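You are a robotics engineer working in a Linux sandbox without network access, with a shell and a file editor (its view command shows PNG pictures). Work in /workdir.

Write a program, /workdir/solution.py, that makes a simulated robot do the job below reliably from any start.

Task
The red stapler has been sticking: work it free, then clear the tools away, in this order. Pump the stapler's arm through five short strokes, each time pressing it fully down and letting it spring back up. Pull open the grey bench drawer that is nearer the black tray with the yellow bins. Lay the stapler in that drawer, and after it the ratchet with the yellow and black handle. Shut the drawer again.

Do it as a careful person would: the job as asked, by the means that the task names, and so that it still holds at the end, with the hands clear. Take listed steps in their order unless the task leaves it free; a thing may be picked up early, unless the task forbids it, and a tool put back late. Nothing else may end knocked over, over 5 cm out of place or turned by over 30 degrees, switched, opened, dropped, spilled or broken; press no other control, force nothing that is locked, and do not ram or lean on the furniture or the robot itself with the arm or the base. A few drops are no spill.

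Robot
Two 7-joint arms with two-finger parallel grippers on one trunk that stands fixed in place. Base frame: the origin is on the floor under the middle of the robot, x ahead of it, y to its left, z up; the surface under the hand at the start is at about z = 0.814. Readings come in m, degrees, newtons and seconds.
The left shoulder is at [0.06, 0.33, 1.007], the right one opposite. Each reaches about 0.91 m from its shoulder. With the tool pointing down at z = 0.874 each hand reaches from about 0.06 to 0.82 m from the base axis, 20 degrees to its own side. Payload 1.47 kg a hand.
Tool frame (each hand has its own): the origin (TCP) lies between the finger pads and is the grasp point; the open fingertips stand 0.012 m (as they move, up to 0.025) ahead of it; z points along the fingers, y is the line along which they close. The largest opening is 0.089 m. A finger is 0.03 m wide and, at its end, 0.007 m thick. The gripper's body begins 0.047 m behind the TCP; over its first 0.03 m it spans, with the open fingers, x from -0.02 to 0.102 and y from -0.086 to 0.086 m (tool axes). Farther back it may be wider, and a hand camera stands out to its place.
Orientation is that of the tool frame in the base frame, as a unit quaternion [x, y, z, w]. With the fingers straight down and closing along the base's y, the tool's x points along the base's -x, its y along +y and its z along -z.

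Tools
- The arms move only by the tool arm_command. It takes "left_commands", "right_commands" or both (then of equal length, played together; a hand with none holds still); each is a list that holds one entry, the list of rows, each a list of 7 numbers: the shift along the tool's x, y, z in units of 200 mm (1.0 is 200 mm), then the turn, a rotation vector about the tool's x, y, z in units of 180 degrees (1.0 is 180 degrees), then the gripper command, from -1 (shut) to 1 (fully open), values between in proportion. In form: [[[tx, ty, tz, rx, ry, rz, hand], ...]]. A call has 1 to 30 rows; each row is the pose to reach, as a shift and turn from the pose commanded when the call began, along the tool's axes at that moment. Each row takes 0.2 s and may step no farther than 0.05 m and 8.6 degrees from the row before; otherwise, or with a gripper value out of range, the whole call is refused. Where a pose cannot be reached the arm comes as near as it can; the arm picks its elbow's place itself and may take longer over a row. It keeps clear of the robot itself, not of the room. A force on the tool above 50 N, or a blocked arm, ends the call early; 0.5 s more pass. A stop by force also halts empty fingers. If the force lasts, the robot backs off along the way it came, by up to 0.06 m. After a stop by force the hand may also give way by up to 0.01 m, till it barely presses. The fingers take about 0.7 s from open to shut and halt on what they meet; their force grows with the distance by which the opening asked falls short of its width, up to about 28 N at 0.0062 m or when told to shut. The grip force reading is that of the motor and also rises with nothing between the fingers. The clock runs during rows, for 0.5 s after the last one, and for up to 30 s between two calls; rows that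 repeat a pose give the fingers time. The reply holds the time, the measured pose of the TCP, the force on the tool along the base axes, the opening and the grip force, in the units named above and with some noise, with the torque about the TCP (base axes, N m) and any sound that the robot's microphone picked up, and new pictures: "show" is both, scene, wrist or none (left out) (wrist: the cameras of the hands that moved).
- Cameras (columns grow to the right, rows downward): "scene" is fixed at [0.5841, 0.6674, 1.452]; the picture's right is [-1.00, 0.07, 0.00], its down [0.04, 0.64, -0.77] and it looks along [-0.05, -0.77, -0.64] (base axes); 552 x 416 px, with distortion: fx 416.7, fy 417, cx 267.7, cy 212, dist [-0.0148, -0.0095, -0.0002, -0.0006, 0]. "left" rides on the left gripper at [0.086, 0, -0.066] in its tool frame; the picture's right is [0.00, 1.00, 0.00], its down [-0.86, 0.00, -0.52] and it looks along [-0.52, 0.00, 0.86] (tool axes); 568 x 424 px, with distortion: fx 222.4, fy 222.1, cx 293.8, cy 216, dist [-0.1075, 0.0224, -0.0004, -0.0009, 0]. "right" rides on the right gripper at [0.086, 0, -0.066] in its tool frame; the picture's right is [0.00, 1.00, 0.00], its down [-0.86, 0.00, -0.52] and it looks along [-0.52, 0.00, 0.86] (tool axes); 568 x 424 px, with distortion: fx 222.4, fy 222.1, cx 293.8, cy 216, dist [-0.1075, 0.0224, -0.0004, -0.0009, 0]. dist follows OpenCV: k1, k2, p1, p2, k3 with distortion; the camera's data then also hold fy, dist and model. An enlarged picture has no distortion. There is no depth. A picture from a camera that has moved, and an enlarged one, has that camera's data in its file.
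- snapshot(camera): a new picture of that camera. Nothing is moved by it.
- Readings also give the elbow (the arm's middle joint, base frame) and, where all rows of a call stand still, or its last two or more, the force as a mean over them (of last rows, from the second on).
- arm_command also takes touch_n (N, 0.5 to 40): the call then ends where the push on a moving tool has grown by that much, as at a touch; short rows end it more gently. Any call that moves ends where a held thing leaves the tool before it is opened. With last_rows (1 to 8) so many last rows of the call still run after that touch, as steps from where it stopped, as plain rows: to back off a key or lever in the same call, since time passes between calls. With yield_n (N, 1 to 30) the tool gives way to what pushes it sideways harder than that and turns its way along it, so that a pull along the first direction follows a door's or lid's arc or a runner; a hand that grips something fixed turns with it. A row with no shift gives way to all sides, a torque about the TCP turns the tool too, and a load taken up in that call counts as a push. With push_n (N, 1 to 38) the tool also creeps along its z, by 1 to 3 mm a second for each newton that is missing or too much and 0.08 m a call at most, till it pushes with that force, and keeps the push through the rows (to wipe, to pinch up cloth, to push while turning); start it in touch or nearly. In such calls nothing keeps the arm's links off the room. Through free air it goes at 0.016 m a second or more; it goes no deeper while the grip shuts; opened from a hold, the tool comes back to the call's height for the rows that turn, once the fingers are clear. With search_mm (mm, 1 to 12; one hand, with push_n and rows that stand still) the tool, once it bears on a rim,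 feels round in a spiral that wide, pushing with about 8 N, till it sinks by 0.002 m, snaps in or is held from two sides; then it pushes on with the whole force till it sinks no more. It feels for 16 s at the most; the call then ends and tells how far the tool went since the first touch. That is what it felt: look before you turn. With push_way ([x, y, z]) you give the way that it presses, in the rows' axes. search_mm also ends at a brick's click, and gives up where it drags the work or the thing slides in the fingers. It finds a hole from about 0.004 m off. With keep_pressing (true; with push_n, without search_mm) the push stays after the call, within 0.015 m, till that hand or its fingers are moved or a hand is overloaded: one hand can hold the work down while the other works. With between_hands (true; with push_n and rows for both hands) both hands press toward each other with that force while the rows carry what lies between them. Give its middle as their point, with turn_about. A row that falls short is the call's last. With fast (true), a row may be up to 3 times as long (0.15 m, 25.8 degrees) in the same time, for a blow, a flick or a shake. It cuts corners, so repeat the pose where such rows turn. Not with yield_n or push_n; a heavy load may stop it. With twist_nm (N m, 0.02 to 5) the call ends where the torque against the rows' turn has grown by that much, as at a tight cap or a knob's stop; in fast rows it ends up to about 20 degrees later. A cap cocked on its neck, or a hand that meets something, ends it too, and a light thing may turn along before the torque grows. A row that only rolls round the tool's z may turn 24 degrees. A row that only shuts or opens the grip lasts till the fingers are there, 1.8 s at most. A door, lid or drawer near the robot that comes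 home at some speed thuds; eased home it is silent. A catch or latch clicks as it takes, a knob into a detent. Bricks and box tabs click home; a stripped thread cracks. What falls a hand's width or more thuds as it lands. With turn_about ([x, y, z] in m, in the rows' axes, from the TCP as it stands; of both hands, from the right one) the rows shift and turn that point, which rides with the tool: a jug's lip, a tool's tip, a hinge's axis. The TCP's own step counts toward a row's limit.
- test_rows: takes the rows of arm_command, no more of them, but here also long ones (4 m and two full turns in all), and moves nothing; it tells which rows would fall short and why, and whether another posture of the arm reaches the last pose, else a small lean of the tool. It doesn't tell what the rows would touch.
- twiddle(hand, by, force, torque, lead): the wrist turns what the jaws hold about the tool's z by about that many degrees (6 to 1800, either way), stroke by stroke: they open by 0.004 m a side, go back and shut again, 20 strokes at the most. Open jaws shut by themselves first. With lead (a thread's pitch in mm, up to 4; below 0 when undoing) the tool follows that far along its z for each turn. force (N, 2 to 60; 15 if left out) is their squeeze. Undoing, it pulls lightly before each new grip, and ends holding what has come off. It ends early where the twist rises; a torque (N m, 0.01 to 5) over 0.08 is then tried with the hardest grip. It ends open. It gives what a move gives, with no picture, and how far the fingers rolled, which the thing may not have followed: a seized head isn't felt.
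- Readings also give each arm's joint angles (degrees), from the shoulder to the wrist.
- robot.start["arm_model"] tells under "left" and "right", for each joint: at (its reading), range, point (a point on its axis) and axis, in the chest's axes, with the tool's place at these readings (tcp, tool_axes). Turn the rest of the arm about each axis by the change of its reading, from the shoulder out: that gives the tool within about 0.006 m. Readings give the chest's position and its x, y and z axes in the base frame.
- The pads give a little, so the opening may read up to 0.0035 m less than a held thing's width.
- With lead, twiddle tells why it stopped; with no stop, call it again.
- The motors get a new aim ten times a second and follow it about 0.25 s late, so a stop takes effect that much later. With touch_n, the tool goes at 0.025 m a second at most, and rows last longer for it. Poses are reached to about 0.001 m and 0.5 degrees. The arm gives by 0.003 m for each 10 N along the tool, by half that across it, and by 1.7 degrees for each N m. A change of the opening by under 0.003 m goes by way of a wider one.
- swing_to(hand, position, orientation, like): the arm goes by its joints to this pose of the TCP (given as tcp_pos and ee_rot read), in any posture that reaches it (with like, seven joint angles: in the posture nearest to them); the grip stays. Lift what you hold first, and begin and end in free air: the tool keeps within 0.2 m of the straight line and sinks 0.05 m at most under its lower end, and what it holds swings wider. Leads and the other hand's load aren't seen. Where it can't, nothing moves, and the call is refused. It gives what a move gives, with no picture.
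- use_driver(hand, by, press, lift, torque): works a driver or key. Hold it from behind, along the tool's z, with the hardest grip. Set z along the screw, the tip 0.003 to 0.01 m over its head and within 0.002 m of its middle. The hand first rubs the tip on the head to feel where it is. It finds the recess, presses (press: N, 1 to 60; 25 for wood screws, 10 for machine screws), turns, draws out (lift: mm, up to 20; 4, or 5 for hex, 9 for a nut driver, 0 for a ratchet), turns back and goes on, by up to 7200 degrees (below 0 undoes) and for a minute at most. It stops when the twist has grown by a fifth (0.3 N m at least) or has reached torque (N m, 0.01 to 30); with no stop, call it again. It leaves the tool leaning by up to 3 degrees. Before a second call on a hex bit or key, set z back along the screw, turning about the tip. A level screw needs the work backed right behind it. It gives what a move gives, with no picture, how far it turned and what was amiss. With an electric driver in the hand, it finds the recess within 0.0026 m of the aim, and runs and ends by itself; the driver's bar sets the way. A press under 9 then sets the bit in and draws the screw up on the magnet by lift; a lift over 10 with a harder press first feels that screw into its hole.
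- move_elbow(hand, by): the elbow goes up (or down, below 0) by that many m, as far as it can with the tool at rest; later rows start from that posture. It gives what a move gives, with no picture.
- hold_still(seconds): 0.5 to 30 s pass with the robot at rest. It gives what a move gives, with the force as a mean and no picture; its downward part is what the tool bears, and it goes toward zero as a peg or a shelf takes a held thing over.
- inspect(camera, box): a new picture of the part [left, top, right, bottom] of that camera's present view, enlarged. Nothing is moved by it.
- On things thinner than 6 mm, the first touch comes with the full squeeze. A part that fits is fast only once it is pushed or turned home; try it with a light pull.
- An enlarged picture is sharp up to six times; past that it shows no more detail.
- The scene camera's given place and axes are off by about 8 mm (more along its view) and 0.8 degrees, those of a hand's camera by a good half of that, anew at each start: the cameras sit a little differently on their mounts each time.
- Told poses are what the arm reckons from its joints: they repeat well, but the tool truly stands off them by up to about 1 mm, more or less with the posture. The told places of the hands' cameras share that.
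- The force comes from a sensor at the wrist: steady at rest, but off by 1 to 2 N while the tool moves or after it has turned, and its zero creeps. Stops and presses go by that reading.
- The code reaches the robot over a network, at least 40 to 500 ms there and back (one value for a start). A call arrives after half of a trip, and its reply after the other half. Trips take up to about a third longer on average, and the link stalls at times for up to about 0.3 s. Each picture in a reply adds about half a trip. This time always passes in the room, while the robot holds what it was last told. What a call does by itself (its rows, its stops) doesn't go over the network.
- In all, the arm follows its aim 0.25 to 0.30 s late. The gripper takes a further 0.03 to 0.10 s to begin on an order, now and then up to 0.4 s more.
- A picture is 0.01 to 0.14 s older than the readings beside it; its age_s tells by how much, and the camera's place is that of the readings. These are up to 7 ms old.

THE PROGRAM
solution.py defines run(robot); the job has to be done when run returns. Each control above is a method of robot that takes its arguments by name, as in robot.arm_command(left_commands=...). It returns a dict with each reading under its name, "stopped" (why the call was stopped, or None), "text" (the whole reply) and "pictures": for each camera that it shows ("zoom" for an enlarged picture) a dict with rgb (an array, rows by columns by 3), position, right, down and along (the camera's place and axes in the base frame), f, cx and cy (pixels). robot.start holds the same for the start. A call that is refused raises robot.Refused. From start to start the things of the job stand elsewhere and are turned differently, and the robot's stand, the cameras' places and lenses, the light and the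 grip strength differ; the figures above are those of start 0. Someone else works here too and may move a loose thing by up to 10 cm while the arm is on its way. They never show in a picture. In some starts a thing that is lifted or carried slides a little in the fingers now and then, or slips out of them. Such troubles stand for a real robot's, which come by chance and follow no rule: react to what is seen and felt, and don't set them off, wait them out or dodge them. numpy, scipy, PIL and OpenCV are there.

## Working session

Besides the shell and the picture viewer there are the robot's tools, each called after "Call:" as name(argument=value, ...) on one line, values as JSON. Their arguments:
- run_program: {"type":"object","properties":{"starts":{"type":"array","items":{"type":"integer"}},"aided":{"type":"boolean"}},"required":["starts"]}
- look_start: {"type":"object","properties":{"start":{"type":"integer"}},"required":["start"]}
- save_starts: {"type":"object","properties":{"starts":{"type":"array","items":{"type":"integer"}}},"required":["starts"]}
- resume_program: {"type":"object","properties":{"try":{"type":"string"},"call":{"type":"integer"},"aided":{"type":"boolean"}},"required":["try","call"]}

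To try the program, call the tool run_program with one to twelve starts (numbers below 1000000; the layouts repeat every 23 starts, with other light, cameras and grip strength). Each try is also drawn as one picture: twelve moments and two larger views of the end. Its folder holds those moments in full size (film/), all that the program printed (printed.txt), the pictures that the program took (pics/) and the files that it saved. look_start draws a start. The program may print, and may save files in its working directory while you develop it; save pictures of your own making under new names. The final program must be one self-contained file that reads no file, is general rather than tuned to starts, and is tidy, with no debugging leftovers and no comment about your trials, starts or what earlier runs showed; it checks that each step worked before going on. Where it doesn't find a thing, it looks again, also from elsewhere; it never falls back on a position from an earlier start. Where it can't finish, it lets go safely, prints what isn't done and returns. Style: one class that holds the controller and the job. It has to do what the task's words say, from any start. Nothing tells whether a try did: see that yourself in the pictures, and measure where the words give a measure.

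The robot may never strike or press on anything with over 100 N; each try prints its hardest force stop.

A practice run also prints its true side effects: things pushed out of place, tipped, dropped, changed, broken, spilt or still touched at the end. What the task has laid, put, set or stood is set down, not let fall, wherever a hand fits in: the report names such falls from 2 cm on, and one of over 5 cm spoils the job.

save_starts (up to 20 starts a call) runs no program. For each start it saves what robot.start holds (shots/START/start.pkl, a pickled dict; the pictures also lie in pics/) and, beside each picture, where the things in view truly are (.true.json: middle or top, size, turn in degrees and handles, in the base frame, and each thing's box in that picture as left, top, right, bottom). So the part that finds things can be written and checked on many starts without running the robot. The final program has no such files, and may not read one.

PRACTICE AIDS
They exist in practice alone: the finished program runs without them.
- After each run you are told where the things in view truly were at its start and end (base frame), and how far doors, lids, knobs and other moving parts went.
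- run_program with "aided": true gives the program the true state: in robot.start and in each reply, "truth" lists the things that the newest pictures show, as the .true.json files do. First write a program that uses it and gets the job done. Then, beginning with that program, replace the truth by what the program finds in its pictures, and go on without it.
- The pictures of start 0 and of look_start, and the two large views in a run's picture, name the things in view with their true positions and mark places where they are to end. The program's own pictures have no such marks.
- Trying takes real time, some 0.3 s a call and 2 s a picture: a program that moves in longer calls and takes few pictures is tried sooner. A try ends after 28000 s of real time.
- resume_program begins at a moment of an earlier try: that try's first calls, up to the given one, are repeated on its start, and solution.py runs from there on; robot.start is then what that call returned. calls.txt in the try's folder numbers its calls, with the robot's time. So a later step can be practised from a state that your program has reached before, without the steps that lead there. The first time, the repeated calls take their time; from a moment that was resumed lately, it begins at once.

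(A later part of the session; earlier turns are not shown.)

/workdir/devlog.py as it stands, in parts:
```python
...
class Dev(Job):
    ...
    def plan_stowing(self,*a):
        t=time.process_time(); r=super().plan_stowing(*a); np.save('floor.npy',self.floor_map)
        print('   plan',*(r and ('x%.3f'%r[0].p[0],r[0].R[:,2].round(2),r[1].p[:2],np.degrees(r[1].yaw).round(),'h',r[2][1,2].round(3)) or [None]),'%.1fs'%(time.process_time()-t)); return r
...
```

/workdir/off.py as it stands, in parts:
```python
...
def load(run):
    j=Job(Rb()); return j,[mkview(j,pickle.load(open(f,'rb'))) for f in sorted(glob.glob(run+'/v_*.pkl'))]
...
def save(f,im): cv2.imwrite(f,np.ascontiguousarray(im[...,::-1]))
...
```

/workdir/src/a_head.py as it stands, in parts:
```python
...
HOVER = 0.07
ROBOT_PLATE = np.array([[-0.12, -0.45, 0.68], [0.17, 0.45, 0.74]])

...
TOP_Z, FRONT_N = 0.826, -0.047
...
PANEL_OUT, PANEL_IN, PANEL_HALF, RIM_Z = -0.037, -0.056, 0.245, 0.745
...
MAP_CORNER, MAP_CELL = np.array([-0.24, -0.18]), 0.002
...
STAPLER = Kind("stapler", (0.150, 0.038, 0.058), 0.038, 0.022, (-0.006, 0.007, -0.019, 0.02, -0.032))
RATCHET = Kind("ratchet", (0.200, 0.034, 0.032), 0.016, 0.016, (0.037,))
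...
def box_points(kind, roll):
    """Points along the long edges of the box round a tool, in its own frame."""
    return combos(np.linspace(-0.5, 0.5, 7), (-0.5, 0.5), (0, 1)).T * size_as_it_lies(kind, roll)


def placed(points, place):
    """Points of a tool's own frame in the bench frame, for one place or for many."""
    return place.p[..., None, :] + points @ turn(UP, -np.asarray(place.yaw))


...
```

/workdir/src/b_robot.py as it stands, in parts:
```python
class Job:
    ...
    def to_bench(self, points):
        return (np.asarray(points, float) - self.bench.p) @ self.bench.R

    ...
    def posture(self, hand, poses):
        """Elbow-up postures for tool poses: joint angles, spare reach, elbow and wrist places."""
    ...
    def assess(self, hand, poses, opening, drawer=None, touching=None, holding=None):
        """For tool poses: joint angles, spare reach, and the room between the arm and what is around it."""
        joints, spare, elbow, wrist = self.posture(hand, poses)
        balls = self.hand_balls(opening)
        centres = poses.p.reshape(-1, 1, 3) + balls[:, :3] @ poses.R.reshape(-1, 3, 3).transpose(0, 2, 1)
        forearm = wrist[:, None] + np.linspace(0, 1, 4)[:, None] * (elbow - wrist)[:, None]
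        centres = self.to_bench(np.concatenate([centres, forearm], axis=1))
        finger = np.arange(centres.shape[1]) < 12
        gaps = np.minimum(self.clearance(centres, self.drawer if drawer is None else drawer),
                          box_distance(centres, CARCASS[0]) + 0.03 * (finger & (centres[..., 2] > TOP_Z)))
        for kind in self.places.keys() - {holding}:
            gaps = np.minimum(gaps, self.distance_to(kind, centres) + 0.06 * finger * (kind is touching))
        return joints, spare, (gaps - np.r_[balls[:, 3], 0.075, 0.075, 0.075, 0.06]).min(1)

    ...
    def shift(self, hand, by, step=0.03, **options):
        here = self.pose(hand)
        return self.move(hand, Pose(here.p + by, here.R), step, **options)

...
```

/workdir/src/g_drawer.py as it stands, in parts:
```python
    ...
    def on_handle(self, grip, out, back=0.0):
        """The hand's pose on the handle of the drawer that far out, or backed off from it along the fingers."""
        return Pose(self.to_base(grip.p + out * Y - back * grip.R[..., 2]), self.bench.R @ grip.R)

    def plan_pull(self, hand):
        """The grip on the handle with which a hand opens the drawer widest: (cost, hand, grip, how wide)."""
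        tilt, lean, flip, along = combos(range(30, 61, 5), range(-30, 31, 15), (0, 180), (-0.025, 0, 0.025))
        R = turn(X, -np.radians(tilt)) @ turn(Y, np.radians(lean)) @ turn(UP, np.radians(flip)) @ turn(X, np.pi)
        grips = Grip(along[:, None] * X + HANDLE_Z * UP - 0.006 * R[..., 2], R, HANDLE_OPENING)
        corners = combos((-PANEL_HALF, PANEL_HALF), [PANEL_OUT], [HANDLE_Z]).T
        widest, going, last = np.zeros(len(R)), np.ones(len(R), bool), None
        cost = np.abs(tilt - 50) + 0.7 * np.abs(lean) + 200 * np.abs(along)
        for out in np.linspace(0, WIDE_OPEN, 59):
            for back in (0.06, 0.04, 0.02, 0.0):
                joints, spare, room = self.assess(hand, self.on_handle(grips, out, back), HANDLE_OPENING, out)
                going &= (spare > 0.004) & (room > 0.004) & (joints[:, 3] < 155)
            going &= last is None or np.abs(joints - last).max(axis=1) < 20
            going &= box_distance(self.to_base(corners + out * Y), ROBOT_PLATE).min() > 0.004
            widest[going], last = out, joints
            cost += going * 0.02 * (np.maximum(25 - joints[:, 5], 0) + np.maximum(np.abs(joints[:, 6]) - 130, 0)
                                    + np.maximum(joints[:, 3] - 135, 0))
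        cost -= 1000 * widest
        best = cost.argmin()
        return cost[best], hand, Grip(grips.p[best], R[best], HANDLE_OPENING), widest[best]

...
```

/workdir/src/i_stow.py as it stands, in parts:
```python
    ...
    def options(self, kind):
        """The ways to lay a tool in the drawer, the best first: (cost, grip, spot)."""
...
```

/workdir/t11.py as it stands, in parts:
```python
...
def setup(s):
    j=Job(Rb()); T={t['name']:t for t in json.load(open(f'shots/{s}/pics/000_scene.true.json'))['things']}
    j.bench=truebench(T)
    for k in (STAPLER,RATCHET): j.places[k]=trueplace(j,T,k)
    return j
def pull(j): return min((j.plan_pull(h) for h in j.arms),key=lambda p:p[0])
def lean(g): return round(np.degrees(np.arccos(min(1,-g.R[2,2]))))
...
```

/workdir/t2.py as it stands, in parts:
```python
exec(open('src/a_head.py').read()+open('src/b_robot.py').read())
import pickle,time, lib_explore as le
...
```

```bash
cd /workdir && for s in 36 45 56; do grep -B9 -A3 -m1 "TROUBLE" runs/012_start$s/log.txt | grep -v "in hand"| cut -c1-200 | sed 's/ M\[[^]]*\]//'; echo; done; grep -B8 -A3 -m1 "TROUBLE" runs/012_start40/log.txt | cut -c1-170| sed 's/ [Mq]\[[^]]*\]//g'; grep bench runs/012_start45/log.txt | cut -c1-100; python3 -c "
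import pickle
m=pickle.load(open('shots/0/start.pkl','rb'))['arm_model']['right']; print(m['range'])"
```

```text
END 5 stapler [-0.062  0.101  0.649] tilt 0 ratchet [-0.021 -0.015  0.649] tilt 0
102 t230.4 l park/travel n3 [0.32   0.5401 1.1065] F[1.1, -3.3, -0.3] w0.0888 q[-35, -28, 0, 120, 0, 88, -1] 
103 t231.9 r slide_drawer/set_fingers n2 [-0.1824 -0.0174  0.9929] F[0.3, -0.4, -0.1] w0.0319 q[40, -56, -32, 161, -8, 46, -72] 
104 t232.9 r face_handle/travel n1 [-0.1824 -0.0174  0.9929] F[0.2, -0.4, 0.0] w0.0319 q[40, -56, -32, 161, -8, 46, -72] 
105 t234.0 r face_handle/travel n2 [-0.1826 -0.017   1.0368] F[-0.1, -0.4, 0.2] w0.0319 q[40, -57, -29, 154, -6, 52, -70] 
106 t237.0 r travel/swing n0 [0.     0.2805 1.036 ] F[0.2, 0.0, -0.1] w0.0319 q[82, 24, 0, 83, -40, 105, 38] 
107 t238.2 r face_handle/travel n4 [0.0003 0.2806 0.9923] F[0.2, -0.2, 0.0] w0.0319 q[81, 25, 1, 88, -39, 100, 41] 
108 t239.1 r face_handle/travel n9 [0.0001 0.2805 0.9926] F[0.2, -0.2, -0.3] w0.0319 q[81, 25, 1, 88, -39, 100, 41] 
109 t240.0 r face_handle/travel n9 [0.0002 0.2804 0.9925] F[0.1, -0.1, -0.3] w0.0319 q[81, 25, 1, 88, -39, 100, 41] 
!! TROUBLE the right hand did not get where it was sent
END 5 stapler [-0.062  0.101  0.649] tilt 0 ratchet [-0.021 -0.015  0.649] tilt 0
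110 t241.4 l park/travel n3 [0.32  0.54  1.108] F[1.0, -3.4, -0.3] w0.0888 q[-35, -28, 0, 120, 0, 88, -1] 
111 t242.5 r slide_drawer/set_fingers n2 [0.0002 0.2805 0.9925] F[0.2, 0.0, -0.3] w0.0319 q[81, 25, 1, 88, -39, 100, 41] 

   handle 12 0.0010000000000000564 {} was 0.0 true 0.0
42 t81.8 r open_drawer/slide_drawer n1 [0.0001 0.0346 0.7287] F[-0.3, 1.4, -0.1] w0.032 q[47, 42, -2, 107, -65, 56, 52] 
43 t84.3 r open_drawer/slide_drawer n8 [0.0005 0.0046 0.7044] F[-0.2, -0.2, -0.1] w0.032 q[45, 46, -4, 106, -68, 52, 53] 
44 t85.9 r slide_drawer/set_fingers n2 [0.0005 0.0056 0.7035] F[2.4, 2.0, -0.6] w0.0116 q[45, 46, -4, 106, -68, 52, 53] 
45 t92.2 r open_drawer/slide_drawer n27 [0.0007 0.3288 0.7039] F[4.0, -2.0, -0.4] w0.0116 q[70, 60, 9, 78, -49, 82, 58] 
46 t94.1 r slide_drawer/set_fingers n2 [0.0008 0.3287 0.7039] F[0.1, -0.6, -0.2] w0.0324 q[70, 60, 9, 78, -49, 82, 57] 
47 t95.8 r slide_drawer/shift n5 [-0.0004  0.3606  0.7275] F[0.1, -0.3, -0.5] w0.0324 q[73, 59, 10, 75, -47, 86, 57] 
48 t97.1 r face_handle/travel n3 [-0.0004  0.3604  0.7274] F[0.2, -0.1, -0.2] w0.0324 q[73, 59, 10, 75, -47, 86, 57] 
49 t98.2 r face_handle/travel n1 [-0.0004  0.3604  0.7275] F[0.2, -0.1, -0.4] w0.0324 q[73, 59, 10, 75, -47, 86, 57] 
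!! TROUBLE the right hand did not get where it was sent
50 t102.0 l park/travel n3 [0.2696 0.5916 1.1069] F[4.0, 1.2, 1.8] w0.0888 q[-37, -28, 1, 120, 0, 88, -1] 
51 t103.2 r slide_drawer/set_fingers n2 [-0.0004  0.3604  0.7275] F[-0.1, -0.3, -0.3] w0.0324 q[73, 59, 10, 75, -47, 86, 57] 
52 t104.5 r face_handle/travel n3 [-0.0004  0.3604  0.7275] F[-0.4, -0.1, -0.3] w0.0324 q[73, 59, 10, 75, -47, 86, 57] 

   handle 11 -0.0004999999999999449 {} was 0.0 true 0.0
38 t68.1 r open_drawer/slide_drawer n1 [-0.0003  0.0234  0.7393] F[-0.2, 0.6, -0.2] w0.032 q[59, 48, -5, 92, -44, 31, 3] 
39 t70.3 r open_drawer/slide_drawer n8 [0.0006 0.0025 0.7047] F[0.2, -0.1, 0.1] w0.032 q[57, 54, -6, 87, -45, 28, 3] 
40 t71.8 r slide_drawer/set_fingers n2 [0.0005 0.0033 0.7039] F[-1.8, -1.0, 0.3] w0.0117 q[57, 54, -6, 87, -45, 28, 2] 
41 t77.9 r open_drawer/slide_drawer n27 [0.0009 0.2325 0.7041] F[3.9, 1.4, 0.1] w0.0117 q[82, 40, -9, 111, -51, 31, 30] 
42 t79.9 r slide_drawer/set_fingers n2 [0.0008 0.2325 0.7041] F[0.2, -0.1, 0.0] w0.0325 q[82, 40, -9, 111, -51, 31, 30] 
43 t81.4 r slide_drawer/shift n5 [0.0009 0.2568 0.7384] F[0.1, -0.1, 0.0] w0.0325 q[84, 35, -7, 114, -48, 35, 29] 
44 t82.5 r face_handle/travel n3 [0.0008 0.2564 0.7381] F[0.1, -0.2, -0.2] w0.0325 q[84, 35, -7, 114, -48, 35, 29] 
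45 t83.3 r face_handle/travel n1 [0.0009 0.2564 0.7381] F[0.1, -0.1, -0.3] w0.0325 q[84, 35, -7, 114, -48, 35, 29] 
!! TROUBLE the right hand did not get where it was sent
46 t86.5 l park/travel n3 [0.3385 0.1787 1.1068] F[-0.4, -0.7, 0.7] w0.0889 q[-37, -28, 2, 121, 0, 87, -1] 
47 t87.6 r slide_drawer/set_fingers n2 [0.0009 0.2564 0.7381] F[0.2, -0.2, 0.0] w0.0325 q[84, 35, -7, 114, -48, 35, 29] 
48 t88.7 r face_handle/travel n3 [0.0009 0.2564 0.7381] F[0.1, -0.4, 0.0] w0.0325 q[84, 35, -7, 114, -48, 35, 29] 

76 t181.1 r take_hold/take_hold n14 [-0.3302 -0.2804  0.8559] F[0.0, 0.3, 0.3] w0.0437 
      in hand [-26. 121.   5.] tilt 0 z [0.826, 0.858] arm -0.0 gf 0.1
77 t182.8 r take_hold/set_fingers n2 [-0.3303 -0.2804  0.8559] F[0.0, 0.2, 0.0] w0.0 
      in hand [-27. 121.   5.] tilt 0 z [0.826, 0.858] arm -0.0 gf 22.2
78 t184.4 r take_hold/set_fingers n2 [-0.3303 -0.2804  0.856 ] F[0.1, 0.3, 0.1] w0.0437 
      in hand [-27. 121.   5.] tilt 0 z [0.826, 0.858] arm -0.0 gf 0.0
79 t186.3 r take_hold/take_hold n5 [-0.3305 -0.2795  0.9256] F[-0.2, 0.4, -0.1] w0.0437 
      in hand [-50. 122.  71.] tilt 0 z [0.826, 0.858] arm -0.0 gf 0.0
!! TROUBLE the fingers did not get round the ratchet
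80 t189.1 r look_at/travel n9 [-0.4093 -0.2454  1.0139] F[0.3, 0.0, 0.2] w0.0437 
81 t190.7 r look_at/set_fingers n2 [-0.4089 -0.2455  1.0142] F[0.0, 0.1, -0.2] w0.0883 
   see 21 look_at ratchet [-0.329 -0.403  0.826] 60 roll 0.0 dip 0.00 trust 0.60 err [-3.6  0.5  0. ] 0.9
   spot_bench 1.34
   spot_bench 1.99
   fit_bench 126 [ 0.5445 -0.087   0.    ] 135.05 [-0.      0.0004 -0.0113 -0.0046  0.0071  0.0004]
   fit_bench 417 [ 0.5581 -0.089   0.    ] 135.05 [-0.0041 -0.0067 -0.0104  0.0039  0.0099 -0.0008]
[[-175.0, 175.0], [-116.0, 118.0], [-175.0, 175.0], [-3.0, 181.0], [-175.0, 175.0], [-95.0, 178.0], [-175.0, 175.0]]
```

```bash
cd /workdir && python3 - <<'E'
s=open('src/a_head.py').read()
s=s.replace("ROBOT_PLATE = np.array([[-0.12, -0.45, 0.68], [0.17, 0.45, 0.74]])","ROBOT_PLATE, COLUMN_RADIUS = np.array([[-0.12, -0.456, 0.68], [0.176, 0.456, 0.745]]), 0.10")
open('src/a_head.py','w').write(s)
s=open('src/b_robot.py').read()
s=s.replace('''        for kind in self.places.keys() - {holding}:
''','''        for other in self.arms.keys() - {hand}:
            beside = centres - self.to_bench(self.shoulder[other])
            gaps = np.minimum(gaps, np.hypot(beside[..., 0], beside[..., 1]) - COLUMN_RADIUS)
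        for kind in self.places.keys() - {holding}:
''')
open('src/b_robot.py','w').write(s)
s=open('src/g_drawer.py').read()
s=s.replace("ROBOT_PLATE).min() > 0.004","ROBOT_PLATE).min() > 0")
open('src/g_drawer.py','w').write(s)
E
cat > t19.py <<'E'
from t11 import *
import off
for s in (7,10,13,20,22):
    j=setup(s); t=time.time()
    for h in j.arms:
        c,h,g,w=j.plan_pull(h); print(s,h,round(c),g.R[:,2].round(2),g.R[0,0].round(1),g.p[0].round(3),round(w,3),j.posture(h,j.on_handle(g,w,0.06))[0].round()[0].astype(int),end=' | ')
    print()
ims=[]
for s in (10,13,20):
    j=setup(s); j.drawer=pull(j)[3]
    j.floor_map=ndimage.shift(np.load('runs/012_start43/floor.npy'),(round((j.drawer-0.226)/MAP_CELL),0),order=0,mode='nearest')
    im=cv2.resize(np.dstack([np.clip(j.floor_map/0.012*150+80,0,255)]*3).astype(np.uint8),None,fx=2,fy=2)
    for k,l in ((STAPLER,RATCHET),(RATCHET,None)):
        o=j.options(k); g,sp,st=j.plan_stowing(k,l); print(s,k.name,[round(x[0],2) for x in o if np.allclose(x[2].p,sp.p) and x[2].yaw==sp.yaw],round(o[0][0],2),lean(g),st[1,2]); j.places[k]=sp
        px=((placed(box_points(k,0),sp)[:,:2]-MAP_CORNER)/MAP_CELL*2).astype(np.int32); cv2.polylines(im,[cv2.convexHull(px)],True,(255,0,0) if k is STAPLER else (200,160,0))
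    for n in (FRONT_N,j.drawer+PANEL_IN): im[int((n-MAP_CORNER[1])/MAP_CELL*2)]=(0,0,255)
    ims.append(im[:380])
save('pics/a.png',np.hstack(ims))
E
python3 t19.py
```

```text
7 left -341 [ 0.   -0.77 -0.64] 1.0 0.025 0.348 [-23  16   0 151 103  46 -76] | 7 right -318 [ 0.26 -0.55 -0.79] 1.0 -0.027 0.348 [ 72  70   0  47 -42  70  44] | 
10 left -172 [ 0.5  -0.43 -0.75] -0.9 -0.028 0.222 [ 69  12   0 150 -47  52  28] | 10 right -202 [ 0.   -0.5  -0.87] 1.0 0.0 0.222 [ 78  32   0 114 -50  39  28] | 
13 left -185 [-0.5  -0.43 -0.75] 0.9 0.003 0.228 [ 22   9   0 155  92  39 -28] | 13 right -218 [ 0.   -0.64 -0.77] 1.0 0.0 0.228 [ 76  39   0 104 -36  66  52] | 
20 left -188 [ 0.26 -0.48 -0.84] -1.0 -0.002 0.222 [ 69   8   0 151 -58  41  36] | 20 right -201 [ 0.   -0.5  -0.87] 1.0 0.0 0.222 [ 73  19   0 135 -60  33  36] | 
22 left -284 [-0.5  -0.75 -0.43] 0.9 0.028 0.324 [-17  26   0 155  85  64 -76] | 22 right -304 [ 0.   -0.5  -0.87] 1.0 0.0 0.324 [ 74  43   0  93 -28  63  44] | 
10 stapler [np.float64(6.51)] 2.35 30 0.871
10 ratchet [np.float64(1.13)] 1.13 20 0.976
13 stapler [np.float64(3.01)] 2.53 6 0.871
13 ratchet [np.float64(4.73)] 3.66 12 0.871
20 stapler [np.float64(9.56)] 7.57 35 0.871
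20 ratchet [np.float64(1.89)] 1.89 30 0.871
```

View /workdir/pics/a.png

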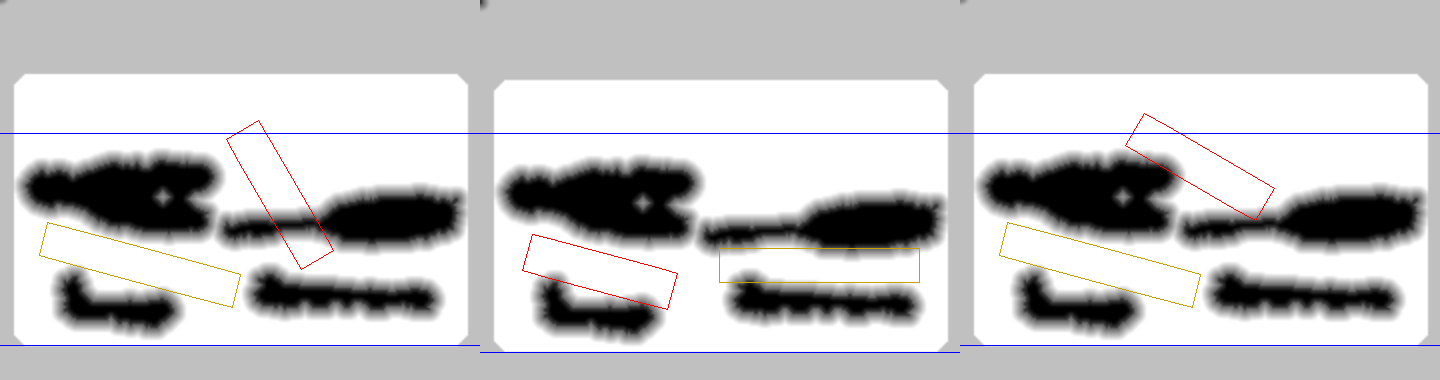

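```bash
cd /workdir && ls && wc -l src/*.py && cat mk.sh rep.sh && cat src/a_head.py
```

```text
__pycache__
devlog.py
floor285.npy
lib_explore.py
m2.py
mk.sh
mont.py
mounts.pkl
off.py
pics
rep.sh
runs
shots
solution.py
src
src_v0
start0
t1.py
t10.py
t11.py
t12.py
t13.py
t14.py
t15.py
t16.py
t17.py
t18.py
t19.py
t2.py
t3.py
t4.py
t5.py
t6.py
t7.py
t8.py
t9.py
tab.py
tools.py
vw.py
  125 src/a_head.py
  321 src/b_robot.py
   98 src/c_bench.py
  186 src/d_tools.py
   95 src/e_hold.py
   51 src/f_pump.py
   86 src/g_drawer.py
  182 src/i_stow.py
   38 src/j_job.py
    3 src/z_run.py
 1185 total
#!/bin/bash
cd /workdir
if [ "$1" = dev ]; then cat src/[a-y]_*.py devlog.py > solution.py; else cat src/[a-z]_*.py > solution.py; fi
python3 -m py_compile solution.py && wc -l solution.py
#!/bin/bash
# brief report of runs: ./rep.sh 008
python3 - $1 <<'P'
import sys,re,glob,os
for d in sorted(glob.glob(f'runs/{sys.argv[1]}_*')):
    o=[];st=[]
    L=open(d+'/printed.txt').read().splitlines()
    if L: o.append('PRINTED '+' '.join(L)[:300])
    for l in open(d+'/log.txt') if os.path.exists(d+'/log.txt') else []:
        l=re.sub(r' [MqF]\[[^]]*\]','',l); l=re.sub(r'(\.\d{3})\d+',r'\1',l.strip()); l=re.sub(' +',' ',l)
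        if re.match('stroke [0-9-]',l): st.append(round(1000*float(l[7:])))
        elif l.startswith('!!') or l.startswith('END') or 'FETCH' in l: o.append(l.replace('TROUBLE the ','')[:130])
        elif l.startswith('plan'): o.append(' '.join(l.split()[-3:-1]))
        elif 'left the tool' in l: o.append('SLIP '+' '.join(l.split()[:9]))
        elif l.startswith('see'):
            w=l.split()
            if 'err' in w:
                e=[abs(float(x)) for x in re.findall(r'-?\d+\.\d*',l.split('err')[1])]
                if max(e)>6 or 'roll 0.0 dip 0.00' not in l: o.append(f'ERR v{w[1]} {w[2]} {w[3][:2]} '+l.split('err')[1]+(' lie' if 'roll 0.0 dip 0.00' not in l else ''))
            elif w[4]=='None' and int(w[1])>3: o.append(f'miss v{w[1]} {w[2]} {w[3][:2]}')
    print(d[5:],st,'; '.join(o)[:1100])
P
"""Pump the red stapler five times, then shut it and the ratchet away in the bench drawer.

Things on the bench are given in the bench frame: its origin is on the floor under the middle
of the shut drawer's handle, u runs along the front edge away from the yellow bins, n points
out of the bench and z up. The frame itself is found with the hand cameras at every start.
"""
import itertools
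from collections import namedtuple

import cv2
import numpy as np
from scipy import ndimage
from scipy.optimize import least_squares
from scipy.spatial.transform import Rotation

X, Y, UP = np.eye(3)

# The robot (m, radians). Seen from the front of the bench, the tools lie to the right of the drawer.
TOOL_HAND, OTHER_HAND = "right", "left"
UPPER_ARM, FOREARM = 0.2977, 0.3512
UPPER_CRANK, FORE_CRANK = np.radians([10.16, 12.75])
WRIST_OFFSET, TOOL_LENGTH, FULL_OPENING = 0.076, 0.247, 0.089
HAND_CAMERA = np.array([0.086, 0.0, -0.066])
HOVER = 0.07
ROBOT_PLATE, COLUMN_RADIUS = np.array([[-0.12, -0.456, 0.68], [0.176, 0.456, 0.745]]), 0.10

# The bench and its fittings (bench frame); boxes are [low corner, high corner].
TOP_Z, FRONT_N = 0.826, -0.047
MAT_FRONT, MAT_BACK, MAT_SIDE = -0.068, -0.761, -0.471
SCALE = np.array([[-0.116, -0.354, TOP_Z], [0.184, -0.084, 0.900]])
LANE = -0.18  # where a tool can pass the scale and leave the bench top over the open drawer
FITTINGS = [
    SCALE,
    [[-0.84, -0.40, TOP_Z], [-0.527, -0.13, 0.941]],   # yellow bins
    [[0.20, -0.38, TOP_Z], [0.42, -0.07, 0.96]],       # blue bin
    [[-1.10, -0.80, TOP_Z], [-0.86, -0.62, 1.19]],     # tablet stand
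]
CARCASS = [
    [[-1.10, -0.79, 0.754], [1.20, FRONT_N, TOP_Z]],
    [[-1.10, -0.79, 0.0], [-0.25, FRONT_N, 0.76]],
    [[0.25, -0.79, 0.0], [1.20, -0.035, 0.76]],
]

# The drawer, as it stands when shut.
HANDLE_Z, HANDLE_HALF, HANDLE_THICK = 0.700, 0.070, 0.012
PANEL_OUT, PANEL_IN, PANEL_HALF, RIM_Z = -0.037, -0.056, 0.245, 0.745
FLOOR_Z, FLOOR_HALF, WIDE_OPEN = 0.649, 0.227, 0.348
HANDLE_OPENING = 0.032
MAP_CORNER, MAP_CELL = np.array([-0.24, -0.18]), 0.002

Pose = namedtuple("Pose", "p R")

# A tool's own frame has x along it (to the stapler's nose, to the ratchet's head) and z up from
# what it lies on. Its grips are places along x, the nearest to its centre of mass first.
Kind = namedtuple("Kind", "name size grip_width grip_height grips")
STAPLER = Kind("stapler", (0.150, 0.038, 0.058), 0.038, 0.022, (-0.006, 0.007, -0.019, 0.02, -0.032))
RATCHET = Kind("ratchet", (0.200, 0.034, 0.032), 0.016, 0.016, (0.037,))

# Cross-sections of the stapler's red cap (x, half width, bottom, top), and the spot on it to press.
CAP = [(-0.0719, 0.0116, 0.0277, 0.0389), (-0.0670, 0.0170, 0.0271, 0.0409), (-0.0302, 0.0175, 0.0270, 0.0525),
       (0.0049, 0.0190, 0.0345, 0.0569), (0.0398, 0.0176, 0.0389, 0.0585), (0.0614, 0.0160, 0.0431, 0.0572),
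       (0.0679, 0.0082, 0.0439, 0.0546)]
HINGE, FULL_DIP = np.array([-0.06, 0.0, 0.024]), np.radians(9)
PRESS_SPOT, STROKE, STROKES = np.array([0.041, 0.0, 0.057]), 0.015, 5

# Where a tool lies: its middle over the surface under it (bench frame), its heading, its roll about x,
# and how far the stapler's arm is down.
Place = namedtuple("Place", "p yaw roll dip", defaults=(0.0, 0.0))

# A pose of the hand in a tool's own frame, with the opening that the fingers come with.
Grip = namedtuple("Grip", "p R opening")


def dot(a, b):
    return np.einsum("...i,...i", a, b)


def unit(v):
    return v / np.maximum(np.sqrt(dot(v, v)), 1e-9)[..., None]


def turn(axis, angle):
    """Rotation matrices about an axis, for one angle or for many (radians)."""
    vectors = np.asarray(angle, float)[..., None] * axis
    return Rotation.from_rotvec(vectors.reshape(-1, 3)).as_matrix().reshape(vectors.shape + (3,))


def wrap(angle):
    return (angle + np.pi) % (2 * np.pi) - np.pi


def combos(*values):
    """Every combination of the given values, as one array for each argument."""
    return np.array(list(itertools.product(*values)), float).T


def box_distance(points, box):
    """Signed distance from points to an upright box."""
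    beyond = np.array([np.abs(values - (low + high) / 2) - (high - low) / 2
                       for values, low, high in zip(np.moveaxis(points, -1, 0), *box)])
    return np.linalg.norm(np.maximum(beyond, 0), axis=0) + np.minimum(beyond.max(axis=0), 0)


def size_as_it_lies(kind, roll):
    length, width, height = kind.size
    return np.array([length, height, width] if roll else kind.size)


def box_points(kind, roll):
    """Points along the long edges of the box round a tool, in its own frame."""
    return combos(np.linspace(-0.5, 0.5, 7), (-0.5, 0.5), (0, 1)).T * size_as_it_lies(kind, roll)


def placed(points, place):
    """Points of a tool's own frame in the bench frame, for one place or for many."""
    return place.p[..., None, :] + points @ turn(UP, -np.asarray(place.yaw))


def apart(a, b):
    """How far a tool has moved between two places; infinite if it has rolled or the first is unknown."""
    if a is None or a.roll != b.roll:
        return np.inf
    return np.linalg.norm(a.p - b.p) + 0.04 * abs(wrap(a.yaw - b.yaw))
```

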